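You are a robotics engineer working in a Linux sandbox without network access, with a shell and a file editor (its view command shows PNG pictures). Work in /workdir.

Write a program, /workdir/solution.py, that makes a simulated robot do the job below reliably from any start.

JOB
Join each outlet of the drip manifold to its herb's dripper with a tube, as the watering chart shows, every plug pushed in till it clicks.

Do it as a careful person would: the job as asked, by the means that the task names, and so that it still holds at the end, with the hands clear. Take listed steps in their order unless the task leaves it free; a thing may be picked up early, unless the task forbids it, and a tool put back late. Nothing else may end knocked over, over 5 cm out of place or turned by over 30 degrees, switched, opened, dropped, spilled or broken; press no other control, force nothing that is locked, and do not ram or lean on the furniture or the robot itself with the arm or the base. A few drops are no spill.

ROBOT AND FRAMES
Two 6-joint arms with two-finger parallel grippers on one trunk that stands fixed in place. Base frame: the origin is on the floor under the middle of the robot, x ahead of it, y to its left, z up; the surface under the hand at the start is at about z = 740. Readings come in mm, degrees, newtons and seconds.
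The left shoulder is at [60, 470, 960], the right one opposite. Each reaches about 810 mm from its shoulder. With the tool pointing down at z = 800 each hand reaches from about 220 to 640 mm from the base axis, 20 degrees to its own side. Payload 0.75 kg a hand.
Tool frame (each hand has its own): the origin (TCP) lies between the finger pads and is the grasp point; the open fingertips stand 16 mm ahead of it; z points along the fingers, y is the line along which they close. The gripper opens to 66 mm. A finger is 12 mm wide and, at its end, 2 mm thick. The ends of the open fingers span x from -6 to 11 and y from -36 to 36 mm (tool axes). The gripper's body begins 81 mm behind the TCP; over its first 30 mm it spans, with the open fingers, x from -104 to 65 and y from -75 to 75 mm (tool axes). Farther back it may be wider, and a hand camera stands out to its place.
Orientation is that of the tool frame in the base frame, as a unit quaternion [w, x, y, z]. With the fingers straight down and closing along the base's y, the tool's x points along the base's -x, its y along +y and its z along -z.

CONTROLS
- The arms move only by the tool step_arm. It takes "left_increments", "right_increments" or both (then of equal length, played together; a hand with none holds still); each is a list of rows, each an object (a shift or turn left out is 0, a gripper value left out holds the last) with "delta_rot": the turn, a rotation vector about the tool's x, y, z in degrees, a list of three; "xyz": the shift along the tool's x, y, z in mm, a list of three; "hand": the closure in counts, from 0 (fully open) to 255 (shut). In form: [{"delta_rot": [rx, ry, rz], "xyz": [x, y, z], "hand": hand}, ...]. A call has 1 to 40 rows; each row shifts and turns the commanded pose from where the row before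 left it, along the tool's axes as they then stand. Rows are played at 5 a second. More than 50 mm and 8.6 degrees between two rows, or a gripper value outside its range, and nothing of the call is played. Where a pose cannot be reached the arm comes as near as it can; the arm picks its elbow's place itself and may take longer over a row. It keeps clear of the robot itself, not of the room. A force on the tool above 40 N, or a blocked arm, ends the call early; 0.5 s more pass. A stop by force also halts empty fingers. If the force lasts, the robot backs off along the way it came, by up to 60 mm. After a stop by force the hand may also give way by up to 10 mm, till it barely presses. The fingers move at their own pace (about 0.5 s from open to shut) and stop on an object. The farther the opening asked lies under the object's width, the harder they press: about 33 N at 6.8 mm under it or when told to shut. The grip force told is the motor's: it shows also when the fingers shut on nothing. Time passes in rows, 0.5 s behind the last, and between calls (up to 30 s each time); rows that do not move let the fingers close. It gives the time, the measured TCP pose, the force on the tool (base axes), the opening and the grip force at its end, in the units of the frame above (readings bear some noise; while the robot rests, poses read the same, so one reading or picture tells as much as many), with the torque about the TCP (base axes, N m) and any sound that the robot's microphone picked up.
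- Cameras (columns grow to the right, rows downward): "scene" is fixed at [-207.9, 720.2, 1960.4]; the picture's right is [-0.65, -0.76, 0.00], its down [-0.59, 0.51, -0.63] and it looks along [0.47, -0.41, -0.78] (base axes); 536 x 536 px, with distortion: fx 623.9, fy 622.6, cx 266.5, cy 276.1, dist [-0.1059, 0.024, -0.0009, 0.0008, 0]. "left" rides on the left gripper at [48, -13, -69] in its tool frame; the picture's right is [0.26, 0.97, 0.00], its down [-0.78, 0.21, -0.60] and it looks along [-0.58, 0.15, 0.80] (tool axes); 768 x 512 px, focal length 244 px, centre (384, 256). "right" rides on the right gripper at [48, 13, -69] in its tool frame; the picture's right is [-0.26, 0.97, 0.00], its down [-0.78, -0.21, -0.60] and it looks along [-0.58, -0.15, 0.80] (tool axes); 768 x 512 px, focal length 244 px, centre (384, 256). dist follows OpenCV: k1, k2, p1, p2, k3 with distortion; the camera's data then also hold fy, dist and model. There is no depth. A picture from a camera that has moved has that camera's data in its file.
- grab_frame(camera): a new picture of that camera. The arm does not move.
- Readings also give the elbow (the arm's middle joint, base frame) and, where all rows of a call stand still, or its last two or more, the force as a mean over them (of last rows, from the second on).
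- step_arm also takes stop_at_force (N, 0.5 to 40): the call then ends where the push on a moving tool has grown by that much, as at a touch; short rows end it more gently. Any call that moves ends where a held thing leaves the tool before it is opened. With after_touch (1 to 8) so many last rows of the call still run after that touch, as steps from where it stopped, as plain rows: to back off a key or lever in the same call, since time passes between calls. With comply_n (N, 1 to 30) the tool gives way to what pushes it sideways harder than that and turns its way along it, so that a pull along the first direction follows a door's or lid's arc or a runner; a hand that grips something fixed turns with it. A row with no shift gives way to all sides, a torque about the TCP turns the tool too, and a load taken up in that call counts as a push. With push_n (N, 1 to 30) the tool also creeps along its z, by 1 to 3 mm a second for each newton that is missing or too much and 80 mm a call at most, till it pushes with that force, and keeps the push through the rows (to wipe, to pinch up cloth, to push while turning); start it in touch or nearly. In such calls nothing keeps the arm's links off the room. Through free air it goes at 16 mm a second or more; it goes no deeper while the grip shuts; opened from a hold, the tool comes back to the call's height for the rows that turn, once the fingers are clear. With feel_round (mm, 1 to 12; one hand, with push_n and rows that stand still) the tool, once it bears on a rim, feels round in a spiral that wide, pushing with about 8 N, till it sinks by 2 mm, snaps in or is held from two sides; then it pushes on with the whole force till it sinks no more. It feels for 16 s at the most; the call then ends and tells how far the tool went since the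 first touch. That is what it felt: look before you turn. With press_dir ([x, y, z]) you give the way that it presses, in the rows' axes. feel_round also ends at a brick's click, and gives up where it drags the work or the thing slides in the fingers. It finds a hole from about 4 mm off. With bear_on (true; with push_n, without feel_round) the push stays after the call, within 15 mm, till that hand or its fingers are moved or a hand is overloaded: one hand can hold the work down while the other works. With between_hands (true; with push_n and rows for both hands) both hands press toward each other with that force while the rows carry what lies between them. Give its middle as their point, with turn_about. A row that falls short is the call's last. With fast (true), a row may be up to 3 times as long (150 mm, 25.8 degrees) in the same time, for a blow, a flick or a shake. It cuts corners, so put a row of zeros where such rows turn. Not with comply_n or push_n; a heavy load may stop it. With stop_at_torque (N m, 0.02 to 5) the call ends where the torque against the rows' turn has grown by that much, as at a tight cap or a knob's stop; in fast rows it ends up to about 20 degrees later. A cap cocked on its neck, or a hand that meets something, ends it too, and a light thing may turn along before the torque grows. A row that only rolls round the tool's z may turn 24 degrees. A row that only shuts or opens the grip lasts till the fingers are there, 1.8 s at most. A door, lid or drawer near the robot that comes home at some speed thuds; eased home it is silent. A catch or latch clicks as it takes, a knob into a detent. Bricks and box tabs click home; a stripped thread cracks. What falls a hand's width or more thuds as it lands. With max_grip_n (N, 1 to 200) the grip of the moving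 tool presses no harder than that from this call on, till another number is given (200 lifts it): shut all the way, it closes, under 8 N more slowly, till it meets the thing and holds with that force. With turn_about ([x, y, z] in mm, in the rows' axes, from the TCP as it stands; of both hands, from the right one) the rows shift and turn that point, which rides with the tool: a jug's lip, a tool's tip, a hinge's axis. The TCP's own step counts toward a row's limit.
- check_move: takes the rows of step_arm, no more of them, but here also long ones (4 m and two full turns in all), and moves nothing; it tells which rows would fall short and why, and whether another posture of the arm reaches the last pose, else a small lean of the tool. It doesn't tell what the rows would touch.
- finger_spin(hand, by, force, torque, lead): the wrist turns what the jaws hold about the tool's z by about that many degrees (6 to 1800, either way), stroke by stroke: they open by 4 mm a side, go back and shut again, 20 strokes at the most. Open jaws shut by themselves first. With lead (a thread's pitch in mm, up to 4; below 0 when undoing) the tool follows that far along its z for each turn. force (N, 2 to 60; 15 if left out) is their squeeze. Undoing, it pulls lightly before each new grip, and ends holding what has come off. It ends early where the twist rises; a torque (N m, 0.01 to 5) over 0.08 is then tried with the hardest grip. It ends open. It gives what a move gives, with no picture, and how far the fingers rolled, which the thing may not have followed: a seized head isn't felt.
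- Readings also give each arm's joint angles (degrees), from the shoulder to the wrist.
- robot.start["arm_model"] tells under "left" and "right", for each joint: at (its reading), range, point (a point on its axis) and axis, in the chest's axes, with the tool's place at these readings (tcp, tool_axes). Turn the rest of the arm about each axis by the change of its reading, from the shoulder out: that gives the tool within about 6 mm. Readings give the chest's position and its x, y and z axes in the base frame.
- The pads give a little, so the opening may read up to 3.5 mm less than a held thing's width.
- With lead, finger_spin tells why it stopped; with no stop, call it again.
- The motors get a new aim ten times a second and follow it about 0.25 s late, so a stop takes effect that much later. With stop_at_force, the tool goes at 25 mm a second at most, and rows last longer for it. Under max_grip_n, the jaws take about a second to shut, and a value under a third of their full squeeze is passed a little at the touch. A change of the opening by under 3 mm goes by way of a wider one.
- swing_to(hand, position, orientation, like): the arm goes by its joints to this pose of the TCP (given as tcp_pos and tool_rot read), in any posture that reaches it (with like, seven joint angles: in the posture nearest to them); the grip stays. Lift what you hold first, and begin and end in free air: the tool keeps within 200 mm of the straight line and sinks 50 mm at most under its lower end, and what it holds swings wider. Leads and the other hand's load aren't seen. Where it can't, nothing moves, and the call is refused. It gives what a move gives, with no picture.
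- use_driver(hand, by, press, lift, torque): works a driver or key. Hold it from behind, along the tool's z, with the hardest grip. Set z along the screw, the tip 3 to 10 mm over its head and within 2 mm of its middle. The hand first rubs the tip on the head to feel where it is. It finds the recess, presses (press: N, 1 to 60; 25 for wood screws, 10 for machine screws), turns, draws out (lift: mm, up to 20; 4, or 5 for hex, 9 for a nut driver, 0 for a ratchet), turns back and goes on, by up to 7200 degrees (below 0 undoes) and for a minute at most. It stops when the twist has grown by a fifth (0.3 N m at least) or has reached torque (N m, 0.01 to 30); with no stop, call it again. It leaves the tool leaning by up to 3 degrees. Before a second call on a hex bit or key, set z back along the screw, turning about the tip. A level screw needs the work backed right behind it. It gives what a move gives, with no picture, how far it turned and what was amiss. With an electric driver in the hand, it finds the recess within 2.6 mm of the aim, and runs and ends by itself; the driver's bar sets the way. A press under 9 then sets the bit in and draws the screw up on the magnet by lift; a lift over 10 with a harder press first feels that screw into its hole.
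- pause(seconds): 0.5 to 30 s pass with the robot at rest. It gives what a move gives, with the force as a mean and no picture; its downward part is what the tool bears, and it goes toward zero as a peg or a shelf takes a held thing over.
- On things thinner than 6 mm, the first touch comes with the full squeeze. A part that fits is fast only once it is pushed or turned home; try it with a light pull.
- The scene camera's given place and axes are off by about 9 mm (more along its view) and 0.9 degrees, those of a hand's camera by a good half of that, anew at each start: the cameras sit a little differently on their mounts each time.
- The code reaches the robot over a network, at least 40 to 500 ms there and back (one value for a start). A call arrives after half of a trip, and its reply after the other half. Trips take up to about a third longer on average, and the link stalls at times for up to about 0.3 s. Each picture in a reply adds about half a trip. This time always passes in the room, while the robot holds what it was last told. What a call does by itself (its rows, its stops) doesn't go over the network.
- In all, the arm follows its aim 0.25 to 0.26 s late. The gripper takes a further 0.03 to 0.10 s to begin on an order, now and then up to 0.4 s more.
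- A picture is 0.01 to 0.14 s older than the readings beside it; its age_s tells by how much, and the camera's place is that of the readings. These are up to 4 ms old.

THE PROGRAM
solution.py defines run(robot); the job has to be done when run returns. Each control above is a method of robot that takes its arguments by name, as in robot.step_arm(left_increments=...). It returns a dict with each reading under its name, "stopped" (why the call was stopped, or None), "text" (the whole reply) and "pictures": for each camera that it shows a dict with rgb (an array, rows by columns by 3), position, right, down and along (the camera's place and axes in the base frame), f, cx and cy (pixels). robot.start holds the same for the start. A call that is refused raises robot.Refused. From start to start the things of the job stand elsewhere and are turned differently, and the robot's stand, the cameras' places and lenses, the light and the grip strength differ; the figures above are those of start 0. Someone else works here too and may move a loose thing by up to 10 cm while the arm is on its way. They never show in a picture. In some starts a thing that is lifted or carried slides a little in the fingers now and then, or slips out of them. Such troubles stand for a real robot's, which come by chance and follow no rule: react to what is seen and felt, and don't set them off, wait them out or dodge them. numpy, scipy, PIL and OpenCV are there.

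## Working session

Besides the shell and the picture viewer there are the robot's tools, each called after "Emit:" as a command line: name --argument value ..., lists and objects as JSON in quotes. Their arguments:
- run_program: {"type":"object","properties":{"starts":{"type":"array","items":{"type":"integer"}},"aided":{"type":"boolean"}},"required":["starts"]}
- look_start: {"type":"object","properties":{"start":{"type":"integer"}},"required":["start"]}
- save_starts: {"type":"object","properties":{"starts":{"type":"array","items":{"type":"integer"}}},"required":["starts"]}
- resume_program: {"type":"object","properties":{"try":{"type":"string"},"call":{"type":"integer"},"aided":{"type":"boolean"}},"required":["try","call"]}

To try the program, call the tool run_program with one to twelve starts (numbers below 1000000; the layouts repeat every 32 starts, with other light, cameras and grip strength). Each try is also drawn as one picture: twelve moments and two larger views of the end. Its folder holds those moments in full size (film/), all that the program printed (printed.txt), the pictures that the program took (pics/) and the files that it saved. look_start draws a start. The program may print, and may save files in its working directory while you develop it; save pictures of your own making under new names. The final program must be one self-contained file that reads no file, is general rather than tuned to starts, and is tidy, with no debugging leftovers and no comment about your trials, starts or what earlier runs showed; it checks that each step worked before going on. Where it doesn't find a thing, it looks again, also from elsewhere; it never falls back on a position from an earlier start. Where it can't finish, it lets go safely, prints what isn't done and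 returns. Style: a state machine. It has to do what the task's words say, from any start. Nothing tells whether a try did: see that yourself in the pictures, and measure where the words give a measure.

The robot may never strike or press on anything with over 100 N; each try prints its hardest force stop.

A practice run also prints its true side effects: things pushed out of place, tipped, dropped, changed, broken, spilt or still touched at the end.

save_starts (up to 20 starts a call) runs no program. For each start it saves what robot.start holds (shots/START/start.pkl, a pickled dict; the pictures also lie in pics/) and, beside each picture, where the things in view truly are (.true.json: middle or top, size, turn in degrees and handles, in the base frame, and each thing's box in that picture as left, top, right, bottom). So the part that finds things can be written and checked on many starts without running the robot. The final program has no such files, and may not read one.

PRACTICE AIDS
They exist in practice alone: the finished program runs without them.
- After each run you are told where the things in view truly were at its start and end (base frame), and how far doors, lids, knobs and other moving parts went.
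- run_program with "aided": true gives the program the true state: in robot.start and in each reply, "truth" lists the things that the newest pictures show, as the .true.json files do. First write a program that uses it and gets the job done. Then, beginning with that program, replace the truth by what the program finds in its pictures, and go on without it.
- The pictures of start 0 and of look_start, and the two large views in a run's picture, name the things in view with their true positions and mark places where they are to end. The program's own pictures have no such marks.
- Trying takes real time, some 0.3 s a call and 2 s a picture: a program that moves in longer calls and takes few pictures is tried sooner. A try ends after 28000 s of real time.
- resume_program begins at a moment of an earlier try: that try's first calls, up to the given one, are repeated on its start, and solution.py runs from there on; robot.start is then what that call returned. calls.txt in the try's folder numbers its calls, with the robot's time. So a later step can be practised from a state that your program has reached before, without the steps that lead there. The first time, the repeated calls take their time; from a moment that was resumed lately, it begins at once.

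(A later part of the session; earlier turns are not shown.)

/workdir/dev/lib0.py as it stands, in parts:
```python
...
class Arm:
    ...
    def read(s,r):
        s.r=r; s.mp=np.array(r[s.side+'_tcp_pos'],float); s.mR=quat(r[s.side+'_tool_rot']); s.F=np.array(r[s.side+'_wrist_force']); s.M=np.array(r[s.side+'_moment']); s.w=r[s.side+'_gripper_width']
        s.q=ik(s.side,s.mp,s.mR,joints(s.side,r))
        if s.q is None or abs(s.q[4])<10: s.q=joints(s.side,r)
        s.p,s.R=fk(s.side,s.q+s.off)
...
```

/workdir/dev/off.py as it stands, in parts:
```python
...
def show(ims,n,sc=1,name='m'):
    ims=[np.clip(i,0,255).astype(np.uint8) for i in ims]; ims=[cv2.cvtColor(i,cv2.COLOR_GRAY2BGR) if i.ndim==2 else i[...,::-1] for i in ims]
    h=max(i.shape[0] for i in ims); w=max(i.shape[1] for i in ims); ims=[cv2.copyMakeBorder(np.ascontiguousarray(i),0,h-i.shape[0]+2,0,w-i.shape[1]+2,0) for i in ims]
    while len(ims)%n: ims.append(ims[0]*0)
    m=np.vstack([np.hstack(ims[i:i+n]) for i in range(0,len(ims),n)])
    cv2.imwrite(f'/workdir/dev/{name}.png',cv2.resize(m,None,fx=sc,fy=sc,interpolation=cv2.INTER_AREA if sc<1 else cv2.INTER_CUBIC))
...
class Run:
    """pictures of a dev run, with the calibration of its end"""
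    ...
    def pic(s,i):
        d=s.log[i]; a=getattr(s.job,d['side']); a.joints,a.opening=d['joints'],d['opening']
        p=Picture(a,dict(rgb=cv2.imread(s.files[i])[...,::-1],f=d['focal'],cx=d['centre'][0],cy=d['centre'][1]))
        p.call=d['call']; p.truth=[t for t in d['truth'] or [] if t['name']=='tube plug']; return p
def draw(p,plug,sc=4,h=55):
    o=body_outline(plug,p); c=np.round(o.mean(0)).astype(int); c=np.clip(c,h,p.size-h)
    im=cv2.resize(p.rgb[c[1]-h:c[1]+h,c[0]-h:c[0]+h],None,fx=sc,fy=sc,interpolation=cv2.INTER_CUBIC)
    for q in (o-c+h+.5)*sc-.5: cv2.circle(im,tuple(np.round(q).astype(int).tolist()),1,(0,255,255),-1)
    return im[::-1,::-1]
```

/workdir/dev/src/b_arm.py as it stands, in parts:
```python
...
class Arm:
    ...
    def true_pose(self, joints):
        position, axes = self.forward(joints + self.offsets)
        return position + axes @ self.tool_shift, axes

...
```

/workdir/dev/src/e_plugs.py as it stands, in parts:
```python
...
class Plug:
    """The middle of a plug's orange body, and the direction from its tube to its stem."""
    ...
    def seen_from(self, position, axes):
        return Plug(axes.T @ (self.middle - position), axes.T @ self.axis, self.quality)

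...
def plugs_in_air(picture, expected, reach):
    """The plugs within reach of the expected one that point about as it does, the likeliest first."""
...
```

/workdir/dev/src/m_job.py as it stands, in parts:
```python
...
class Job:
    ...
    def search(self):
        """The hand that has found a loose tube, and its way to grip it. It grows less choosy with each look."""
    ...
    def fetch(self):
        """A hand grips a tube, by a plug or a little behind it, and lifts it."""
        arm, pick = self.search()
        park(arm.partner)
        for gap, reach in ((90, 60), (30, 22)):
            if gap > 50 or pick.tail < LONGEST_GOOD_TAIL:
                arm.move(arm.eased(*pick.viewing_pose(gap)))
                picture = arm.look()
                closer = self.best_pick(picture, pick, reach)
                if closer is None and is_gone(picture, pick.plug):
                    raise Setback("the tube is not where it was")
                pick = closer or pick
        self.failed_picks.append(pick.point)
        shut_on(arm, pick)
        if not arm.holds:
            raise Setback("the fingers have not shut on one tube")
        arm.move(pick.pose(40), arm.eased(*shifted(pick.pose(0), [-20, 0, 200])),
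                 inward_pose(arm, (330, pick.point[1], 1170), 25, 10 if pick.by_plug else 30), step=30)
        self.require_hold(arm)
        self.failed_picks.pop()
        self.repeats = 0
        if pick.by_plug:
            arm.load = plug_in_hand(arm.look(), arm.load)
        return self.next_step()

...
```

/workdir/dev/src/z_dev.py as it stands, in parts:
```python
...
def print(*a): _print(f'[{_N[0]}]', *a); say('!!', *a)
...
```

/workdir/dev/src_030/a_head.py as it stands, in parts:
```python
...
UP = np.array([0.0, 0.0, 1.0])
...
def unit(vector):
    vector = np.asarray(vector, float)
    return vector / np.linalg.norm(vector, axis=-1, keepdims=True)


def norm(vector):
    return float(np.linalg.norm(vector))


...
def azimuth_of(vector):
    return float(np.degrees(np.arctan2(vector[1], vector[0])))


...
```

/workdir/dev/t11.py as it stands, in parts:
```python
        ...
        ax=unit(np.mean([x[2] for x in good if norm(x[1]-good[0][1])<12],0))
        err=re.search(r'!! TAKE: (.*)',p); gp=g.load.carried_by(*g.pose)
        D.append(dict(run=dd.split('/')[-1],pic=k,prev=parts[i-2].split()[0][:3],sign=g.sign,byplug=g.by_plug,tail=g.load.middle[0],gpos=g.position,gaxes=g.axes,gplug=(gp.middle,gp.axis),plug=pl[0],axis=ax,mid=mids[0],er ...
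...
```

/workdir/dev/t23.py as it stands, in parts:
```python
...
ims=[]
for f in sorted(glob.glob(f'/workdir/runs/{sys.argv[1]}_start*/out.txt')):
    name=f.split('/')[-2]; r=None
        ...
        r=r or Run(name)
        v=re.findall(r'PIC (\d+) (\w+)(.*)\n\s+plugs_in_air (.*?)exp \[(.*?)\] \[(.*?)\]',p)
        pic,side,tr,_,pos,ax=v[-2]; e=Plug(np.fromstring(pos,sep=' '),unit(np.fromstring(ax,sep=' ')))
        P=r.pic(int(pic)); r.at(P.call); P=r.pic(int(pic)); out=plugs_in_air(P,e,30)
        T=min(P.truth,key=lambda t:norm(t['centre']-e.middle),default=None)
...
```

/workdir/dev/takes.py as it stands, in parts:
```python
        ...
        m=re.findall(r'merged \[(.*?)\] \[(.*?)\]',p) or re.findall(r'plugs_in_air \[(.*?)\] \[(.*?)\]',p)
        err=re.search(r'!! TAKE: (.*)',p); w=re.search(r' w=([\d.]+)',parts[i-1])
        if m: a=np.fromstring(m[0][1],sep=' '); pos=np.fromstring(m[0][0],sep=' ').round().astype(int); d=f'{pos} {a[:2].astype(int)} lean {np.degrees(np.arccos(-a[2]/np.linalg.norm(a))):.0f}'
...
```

View /workdir/dev/m.png

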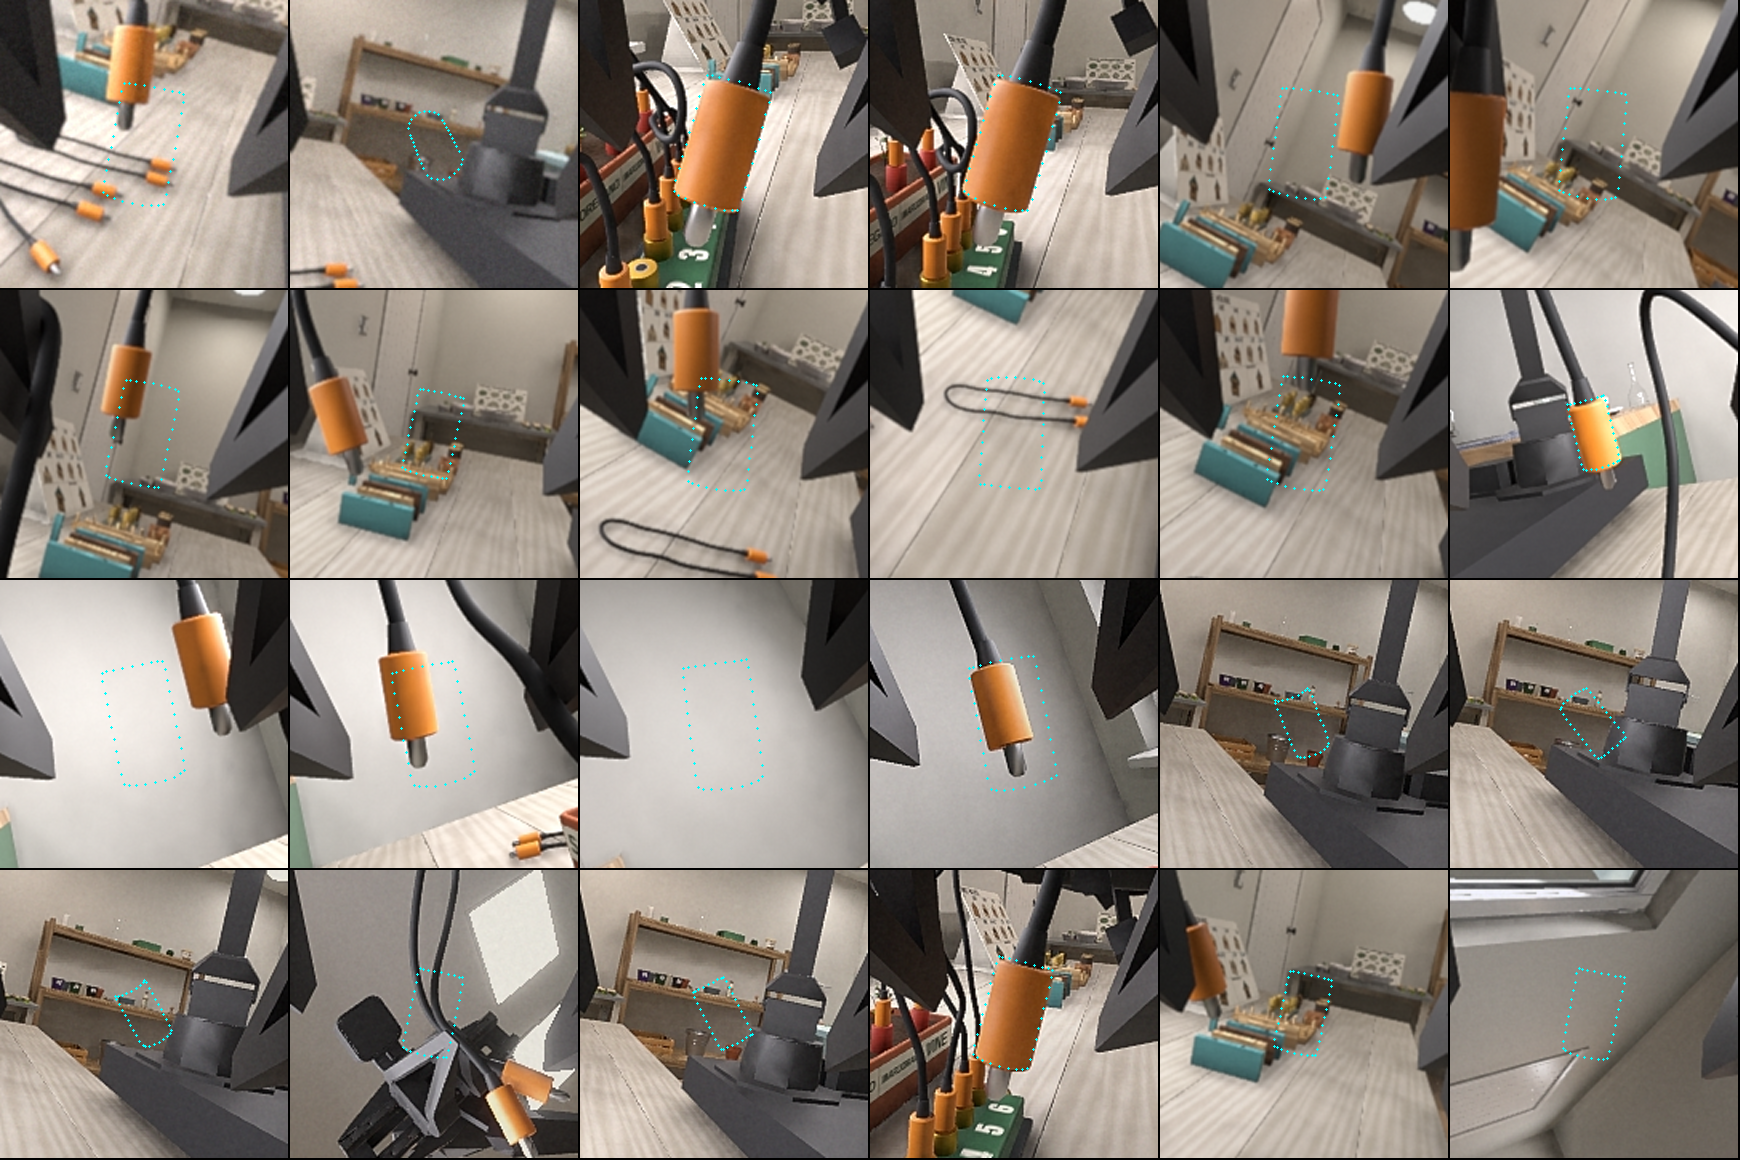

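```bash
cd /workdir/dev; cat > t24.py <<'E'
exec(open('off.py').read())
import re
np.set_printoptions(precision=0)
for f in sorted(glob.glob(f'/workdir/runs/{sys.argv[1]}_start*/out.txt')):
    name=f.split('/')[-2]; r=Run(name)
    for p in re.split(r'^== ',open(f).read(),flags=re.M)[1:]:
        if not (p.startswith('TAKE') and 'merged' in p): continue
        v=re.findall(r'PIC (\d+) (\w+)(.*)\n\s+(\w+) (.*)\n(\s+merged)?',p)
        first=next(i for i,x in enumerate(v) if x[5]); pics=[int(x[0]) for x in v]
        def st(i):
            d=r.log[i]; a=getattr(r.job,d['side']); pos,ax=a.true_pose(d['joints'])
            t=min((t for t in d['truth'] if t['name']=='tube plug'),key=lambda t:norm(t['centre']-pos),default={'centre':[0,0,0]})
            return np.array(t['centre']),round(azimuth_of(ax[:,2])),d['joints'][2:5]
        s,a,b=st(pics[first-1]),st(pics[first]),st(pics[-2] if v[-1][3]=='plug_in_hand' else pics[-1])
        h=re.findall(r'plug_in_hand \[(.*?)\] pitch (-?\d+).*exp \[(.*?)\] pitch (-?\d+)',p); w=re.findall(r' w=([\d.]+)',p)
        err=re.search(r'!! TAKE: (.*)',p)
        print(name[9:],pics[0],v[0][1][0],'far' if first>2 else 'near',s[0],'az',s[1],b[1],'j',s[2],b[2],'n',p.count('merged'),'moved',round(norm(a[0]-s[0])),round(norm(b[0]-a[0])),re.sub(r'\.\d| +',' ',' '.join(h[-1])) if h else '',err[1][:20] if err else '')
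E
python t24.py 035
```

```text
0 17 r far [290. -17. 946.] az 25 71 j [115. -74.  48.] [122. 139.  17.] n 3 moved 12 9  6  -0  7  66 7. 0. 4  66 
0 52 r far [309. -30. 921.] az 25 74 j [119. -83.  44.] [125. 142.  32.] n 2 moved 4 0  6  -0  5  58 6  -0. 7  64 
0 65 r far [315.  42. 863.] az 47 12 j [ 119. -123.   26.] [ 83. -60.  52.] n 2 moved 0 3  5  -0  7  68 7  -0. 3  68 
0 86 r far [400.  46. 925.] az 25 74 j [ 98. -74.  39.] [92. 78. 20.] n 2 moved 0 0  7  -0  6  66 7  -0. 5  65 
0 93 l far [ 360.    6. 1002.] az -25 -76 j [98. 67. 45.] [ 114. -136.   48.] n 2 moved 0 0 6  0  5  62 6  0. 5  63 
0 104 r far [295.  18. 958.] az 45 85 j [120. -84.  26.] [109.  94.  26.] n 4 moved 5 1  7  -0  0  68 4  -0. 5  70 the fingers have not
0 113 r far [302.  59. 904.] az 56 10 j [ 116. -126.   16.] [ 83. -96.  76.] n 3 moved 0 0  6  -0  5  70 7. 0. 5  72 
1 18 r far [324. -31. 950.] az 25 74 j [117. -81.  43.] [123. 135.  34.] n 2 moved 4 0  7  -0  2  62 5  -0. 5  66 
1 32 r far [332. -15. 929.] az 80 41 j [124.  95.  29.] [ 113. -101.   22.] n 2 moved 0 0  6  -0  3  66 6  0. 3  68 
1 47 r far [305. -22. 950.] az 45 90 j [128. -98.  23.] [121. 124.  61.] n 2 moved 3 2  6  -0  4  73 6  0. 4  71 
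1 66 r far [342.   0. 965.] az 25 71 j [107. -76.  44.] [114. 131.  23.] n 3 moved 17 5 10. -0  4  56 5  0. 6  58 
1 74 l far [329.  -7. 961.] az -25 -79 j [107.  72.  43.] [ 119. -139.   46.] n 3 moved 18 5 7. 0  4  63 7  0. 4  65 
13 35 r far [367. -20. 928.] az 45 89 j [ 121. -122.   17.] [109. 113.  57.] n 3 moved 15 12  7  -0  7  70 8  0. 5. 71 
13 57 l near [374.  15. 897.] az -70 -85 j [ 120. -115.   23.] [ 110. -117.   49.] n 2 moved 0 1 5  0. 7  59 6. -0. 7  60 
13 70 l near [378.   4. 900.] az -70 -84 j [ 119. -115.   22.] [ 108. -118.   46.] n 2 moved 1 0 4  0. 5  59 4  -0. 5  58 
15 17 r far [393. -54. 924.] az 76 70 j [112. 104.  28.] [114. 140.  34.] n 2 moved 28 10  6  -0  8  60 7  0. 5  63 
15 49 r far [309. -39. 935.] az 25 75 j [120. -77.  44.] [127. 141.  34.] n 2 moved 3 0  6  -0  6. 70 6  0. 5  69 
17 17 r far [303. -32. 945.] az 25 74 j [118. -77.  47.] [126. 143.  37.] n 3 moved 10 2 10  0. 4  65 9  0. 4  65 
17 39 r far [291. -13. 936.] az 45 91 j [128. -98.  27.] [120. 124.  57.] n 2 moved 4 0  5  -0  4  72 5  0. 5. 71 
17 52 r far [315.  37. 873.] az 47 12 j [ 120. -120.   26.] [ 83. -60.  54.] n 2 moved 1 1  6  -0  2  67 6  -0. 3  69 
17 61 r far [327.  -5. 911.] az 80 38 j [122. 103.  30.] [ 111. -101.   28.] n 2 moved 0 0  6  -0  3  74 7  -0. 3  72 
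20 17 r far [297. -30. 952.] az 25 75 j [117. -75.  48.] [123. 132.  26.] n 3 moved 8 2  9  -0  4  60 7  0. 5  59 
20 52 r far [320.  34. 855.] az 47 13 j [ 120. -124.   27.] [ 83. -52.  50.] n 2 moved 0 0  6  -0  5  70 6  -0. 5. 70 
20 68 r far [315. -20. 905.] az 25 78 j [115. -87.  43.] [123. 142.  44.] n 3 moved 22 20  5  -0  5. 64 7. 0. 2  66 
20 87 r far [301. -33. 934.] az 25 74 j [119. -79.  46.] [125. 142.  36.] n 2 moved 6 0  6  -0  3  63 6  0. 4  64 
20 98 r far [294. -15. 937.] az 45 91 j [ 128. -100.   26.] [119. 122.  54.] n 3 moved 2 1  6  -0  4. 72 6  0. 3  70 
23 17 r far [414. -30. 912.] az 78 69 j [105.  83.  28.] [115. 143.  33.] n 4 moved 32 29 13  -1  9  73 8  0. 4  64 
23 44 l far [260.  -8. 973.] az -25 -53 j [109.  66.  55.] [125. 142.  43.] n 2 moved 1 1 8  0  6  66 7  0. 6  67 
24 17 r far [305. -34. 940.] az 25 72 j [118. -81.  48.] [126. 144.  37.] n 2 moved 4 0  5  -0  5  67 5  0. 6. 69 
24 43 r far [303. -28. 941.] az 25 74 j [117. -80.  50.] [126. 145.  40.] n 2 moved 9 2  8. -0  5  65 5  -0. 7. 64 
24 62 r far [294. -19. 951.] az 25 71 j [114. -77.  51.] [121. 136.  21.] n 2 moved 9 0  9  -0  -0  58 5  0. 6  60 the fingers have not
24 69 r far [308. -13. 933.] az 80 37 j [125.  96.  28.] [ 114. -108.   35.] n 2 moved 0 0  6  -0  3  68 6  -0. 3  69 
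24 86 r far [308.  -9. 933.] az 25 78 j [113. -80.  48.] [119. 129.  34.] n 2 moved 6 0  7  -0  1  66 5  0. 6  65 
25 50 r far [373. -50. 929.] az 88 89 j [113. 120.  68.] [112. 118.  63.] n 2 moved 21 4  8  -0  4  76 8  0. 7. 76 
25 117 r far [353. -30. 913.] az 45 88 j [ 128. -127.   21.] [111. 109.  49.] n 3 moved 16 7  7  -0  6  78 7  -0. 4  71 
26 17 r far [301. -27. 939.] az 25 74 j [118. -76.  47.] [124. 137.  28.] n 2 moved 5 0  7  -0  0  55 4  0. 5  61 
26 31 r far [314. -16. 921.] az 80 39 j [127. 105.  30.] [ 117. -109.   30.] n 2 moved 0 0  7  -0  2. 68 7  0. 3. 69 
26 38 r far [315. -15. 919.] az 80 39 j [126. 105.  29.] [ 116. -108.   30.] n 2 moved 0 0  7  -0  2  71 7. 0. 2  72 
26 52 r far [313. -14. 917.] az 80 40 j [126. 107.  29.] [ 116. -108.   29.] n 2 moved 0 0  6  -0  3  70 6  -0. 4  69 
26 62 r far [286. -11. 943.] az 45 90 j [128. -95.  27.] [122. 127.  54.] n 2 moved 5 0  6  -0  2. 73 5  0. 5  71 
26 89 r far [387.  23. 904.] az 80 37 j [108.  94.  31.] [ 104. -133.   43.] n 4 moved 22 13  7  -0  -3  71 2  0. 4  71 the fingers have not
26 98 r far [355. -10. 923.] az 45 88 j [ 123. -114.   19.] [111. 122.  56.] n 3 moved 9 8  2  -0  7  74 4  0. 5  72 
26 115 r far [352. -21. 933.] az 25 87 j [113. -80.  39.] [111. 108.  45.] n 2 moved 0 0  4  -0  5  64 4  0. 5  64 
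26 122 l far [273. -10. 967.] az -25 -60 j [106.  74.  54.] [106.  27.  17.] n 3 moved 20 17 8  0  6  69 7  -0. 7  70 
27 30 r far [340. -31. 939.] az 25 78 j [117. -82.  39.] [119. 122.  33.] n 2 moved 0 0  9  -0  2  69 7. -0. 6  63 
27 56 r far [371. -27. 975.] az 25 77 j [110. -73.  36.] [118. 135.  52.] n 2 moved 0 0  5  -0  3  58 5  -0. 5  65 
27 63 l far [312.   0. 955.] az -25 -52 j [108.  73.  47.] [107.  51.  15.] n 4 moved 7 8 10  0  6  63 10  0. 6  65 
4 17 r far [405.  26. 953.] az 25 69 j [ 94. -72.  35.] [100. 116.  18.] n 2 moved 1 2 10  -0  1  63 8  0. 5  65 the fingers have not
4 24 r far [404.  55. 940.] az 80 35 j [102.  78.  27.] [  93. -109.   29.] n 2 moved 0 0  5  -0  4  70 5  -0. 5  70 
4 73 r far [387.  -9. 918.] az 25 69 j [110. -87.  35.] [114. 144.  34.] n 2 moved 4 2  7. -0. 3  62 7  0. 3  63 
4 90 r far [352.   3. 949.] az 24 71 j [107. -77.  41.] [116. 144.  32.] n 2 moved 17 7  8  -0  5  60 5  0. 8  62 
4 97 l far [336.  14. 966.] az -25 -73 j [111.  77.  42.] [ 120. -137.   31.] n 3 moved 17 13 9  0. 4  56 7  -0. 7  60 
4 138 r far [403.  -5. 931.] az 25 79 j [111. -82.  37.] [110. 131.  47.] n 2 moved 41 27  5  -0  12  63 7  -0. 5  66 
```

```bash
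cd /workdir/dev; cat > t25.py <<'E'
exec(open('off.py').read())
import re
np.set_printoptions(precision=1)
for run in sys.argv[1:]:
  R=[]
  for f in sorted(glob.glob(f'/workdir/runs/{run}_start*/out.txt')):
    name=f.split('/')[-2]; r=Run(name)
    for p in re.split(r'^== ',open(f).read(),flags=re.M)[1:]:
        if not (p.startswith('TAKE') and 'plug_in_hand' in p): continue
        v=re.findall(r'PIC (\d+) \w+.*\n\s+plugs_in_air \[(.*?)\] \[(.*?)\] q=([\d.]+).*\n\s+merged \[(.*?)\] \[(.*?)\]',p)
        if not v: continue
        pic,pos,ax,q,mpos,max_=v[-1]; F=lambda s:np.fromstring(s,sep=' ')
        d=r.log[int(pic)]; a=getattr(r.job,d['side']); pose=a.true_pose(d['joints'])
        fr=Plug(F(pos),unit(F(ax))).seen_from(*pose); me=Plug(F(mpos),unit(F(max_))).seen_from(*pose)
        h=re.findall(r'plug_in_hand \[(.*?)\] pitch (-?\d+) q=([\d.]+) exp \[(.*?)\] pitch (-?\d+)',p)[-1]; w=float(re.findall(r' w=([\d.]+)',p.split('plug_in_hand')[0])[-1])
        got,ex=F(h[0]),F(h[3]); gp,ep=int(h[1]),int(h[4])
        if norm(got-ex)<1.25 and abs(gp-ep)<=3: got=2*got-ex; gp=2*gp-ep
        R.append((*(got-fr.middle)[::2],gp-fr.pitch,*(got-me.middle)[::2],gp-me.pitch,float(q),got[0],got[2],w))
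  R=np.array(R); print(run,len(R)); print(' front mean',R[:,:3].mean(0),'sd',R[:,:3].std(0),'p95',np.percentile(abs(R[:,:3]),95,axis=0)); print(' merged',R[:,3:6].mean(0),'sd',R[:,3:6].std(0),'p95',np.percentile(abs(R[:,3:6]),95,axis=0))
  m=(R[:,:3]+R[:,3:6])/2; print(' half',m.mean(0),m.std(0),np.percentile(abs(m),95,axis=0))
  print(' z,w',sorted((round(z,1),w) for z,w in R[:,8:].tolist())[:16])
E
python t25.py 029 030 035
```

```text
029 66
 front mean [ 0.6 -1.5 -3.6] sd [1.  1.7 4.5] p95 [ 2.1  4.2 10. ]
 merged [-0.9  1.4 -2.6] sd [1.9 3.  4.1] p95 [5.5 8.4 9.3]
 half [-0.2 -0.1 -3.1] [1.2 1.8 4. ] [3.2 4.2 9. ]
 z,w [(1.1, 9.6), (4.0, 12.3), (4.1, 12.4), (4.7, 12.2), (4.7, 12.8), (5.1, 11.8), (5.3, 12.1), (5.7, 12.4), (5.7, 12.5), (5.7, 12.6), (5.8, 12.6), (5.8, 12.8), (5.9, 12.3), (5.9, 12.5), (5.9, 12.8), (6.0, 12.6)]
030 126
 front mean [-0.1 -0.4 -0.5] sd [1.5 1.7 2.9] p95 [2.9 2.9 6.2]
 merged [-0.6  0.8 -0.3] sd [1.8 2.1 3.2] p95 [4.8 5.5 5.9]
 half [-0.4  0.2 -0.4] [1.5 1.7 2.9] [4.  3.6 5. ]
 z,w [(0.9, 10.1), (2.3, 10.4), (2.5, 11.8), (2.7, 11.2), (2.9, 11.6), (3.1, 11.5), (3.3, 11.8), (3.6, 11.5), (3.7, 11.8), (3.9, 12.2), (4.0, 11.9), (4.0, 12.0), (4.3, 12.0), (4.3, 12.1), (4.3, 12.5), (4.3, 12.5)]
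035 53
 front mean [ 0.4 -0.8 -1.4] sd [0.9 1.1 4.2] p95 [1.8 2.6 9.8]
 merged [ 0.9 -0.8 -0.6] sd [1.9 3.  3.2] p95 [4.9 6.7 6.6]
 half [ 0.6 -0.8 -1. ] [1.1 1.7 3.3] [2.9 3.6 7.5]
 z,w [(-3.3, 9.0), (-0.4, 9.7), (0.6, 9.6), (0.7, 10.1), (1.0, 10.1), (1.3, 10.3), (1.9, 9.7), (2.0, 10.1), (2.0, 10.7), (2.3, 10.3), (2.5, 10.3), (2.5, 10.6), (2.7, 10.2), (3.6, 10.5), (3.7, 11.4), (3.7, 11.6)]
```

```bash
cd /workdir/dev; cat > t26.py <<'E'
exec(open('off.py').read())
np.set_printoptions(precision=0)
ims=[]; RR={}
for a in sys.argv[2:]:
    s,i=a.split(':'); r=RR.setdefault(s,None) or Run(f'{sys.argv[1]}_start{s}'); RR[s]=r; P=r.pic(int(i))
    T=min(P.truth,key=lambda t:norm(t['centre']-P.tool_position)); e=Plug(np.array(T['centre']),-UP)
    out=plugs_in_air(P,e,70); d=norm(e.middle-P.position)
    print(a,'dist',round(d),'tilt',T['tilt'],[(round(norm(o.middle-P.position)-d),o.axis*100,round(o.quality,2)) for o in out])
    h=int(26*P.focal/d); ims.append(cv2.resize(draw(P,out[0],4,h),(280,280),interpolation=cv2.INTER_AREA))
show(ims,6)
E
python t26.py 035 4:49 4:53 4:17 4:20 26:82 26:86 25:30 25:36 4:28 4:29 26:35 26:36 0:69 0:70 24:73 24:74 20:56 20:57
```

```text
4:49 dist 252 tilt 10 [(19, array([-59.,  -1., -80.]), 0.83), (3, array([-22.,  14., -97.]), 0.69), (-7, array([-13.,  17., -98.]), 0.69)]
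4:53 dist 138 tilt 12 [(-11, array([ 12.,  24., -96.]), 0.78), (-6, array([-15.,  12., -98.]), 0.67), (-8, array([  3.,  20., -98.]), 0.67)]
4:17 dist 278 tilt 6 [(31, array([-47., -13., -88.]), 0.86), (33, array([-45., -13., -88.]), 0.86), (35, array([-45., -15., -88.]), 0.86)]
4:20 dist 126 tilt 5 [(3, array([-31.,  -8., -95.]), 0.92), (3, array([-31.,  -7., -95.]), 0.83), (-1, array([  -4.,    3., -100.]), 0.72)]
26:82 dist 248 tilt 17 [(26, array([ -1.,  22., -97.]), 0.83), (24, array([  2.,  22., -97.]), 0.81), (26, array([ -0.,  23., -97.]), 0.81)]
26:86 dist 123 tilt 14 [(11, array([-38.,   2., -93.]), 0.86), (6, array([ -6.,  17., -98.]), 0.83), (8, array([ -5.,  17., -98.]), 0.81)]
25:30 dist 266 tilt 18 [(50, array([ -1.,  16., -99.]), 0.89), (51, array([  1.,  16., -99.]), 0.89), (51, array([  2.,  16., -99.]), 0.86)]
25:36 dist 119 tilt 14 [(9, array([ -3.,  21., -98.]), 0.72), (10, array([ -4.,  17., -98.]), 0.72), (7, array([ -3.,  19., -98.]), 0.56)]
4:28 dist 124 tilt 4 [(2, array([-17.,  -7., -98.]), 0.89), (2, array([-21., -10., -97.]), 0.86), (2, array([-20.,  -9., -98.]), 0.83)]
4:29 dist 100 tilt 4 [(-2, array([-16.,  -5., -99.]), 0.89), (-2, array([-16.,  -4., -99.]), 0.86), (-3, array([-14.,  -4., -99.]), 0.86)]
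26:35 dist 102 tilt 14 [(8, array([-28.,   7., -96.]), 0.78), (9, array([-31.,   6., -95.]), 0.75), (9, array([-31.,   6., -95.]), 0.75)]
26:36 dist 79 tilt 14 [(3, array([-24.,  10., -97.]), 0.83), (3, array([-24.,  10., -97.]), 0.83)]
0:69 dist 187 tilt 16 [(-4, array([-36.,  -4., -93.]), 0.81), (-4, array([-36.,  -4., -93.]), 0.81), (2, array([ 13.,  36., -92.]), 0.72)]
0:70 dist 187 tilt 16 [(-3, array([-37.,  -4., -93.]), 0.81), (6, array([ 10.,  34., -94.]), 0.72), (1, array([ 20.,  41., -89.]), 0.64)]
24:73 dist 100 tilt 6 [(6, array([-13.,   5., -99.]), 0.72), (6, array([-15.,   4., -99.]), 0.69), (7, array([-20.,  -2., -98.]), 0.69)]
24:74 dist 76 tilt 6 [(6, array([-10.,   6., -99.]), 0.78), (6, array([-10.,   5., -99.]), 0.75), (7, array([-16.,   1., -99.]), 0.72)]
20:56 dist 155 tilt 31 [(2, array([-44.,  12., -89.]), 0.67), (2, array([-44.,  11., -89.]), 0.61), (3, array([-44.,  11., -89.]), 0.61)]
20:57 dist 113 tilt 31 [(5, array([-40.,   4., -91.]), 0.83), (6, array([-42.,   4., -91.]), 0.81), (5, array([-44.,   4., -90.]), 0.75)]
```

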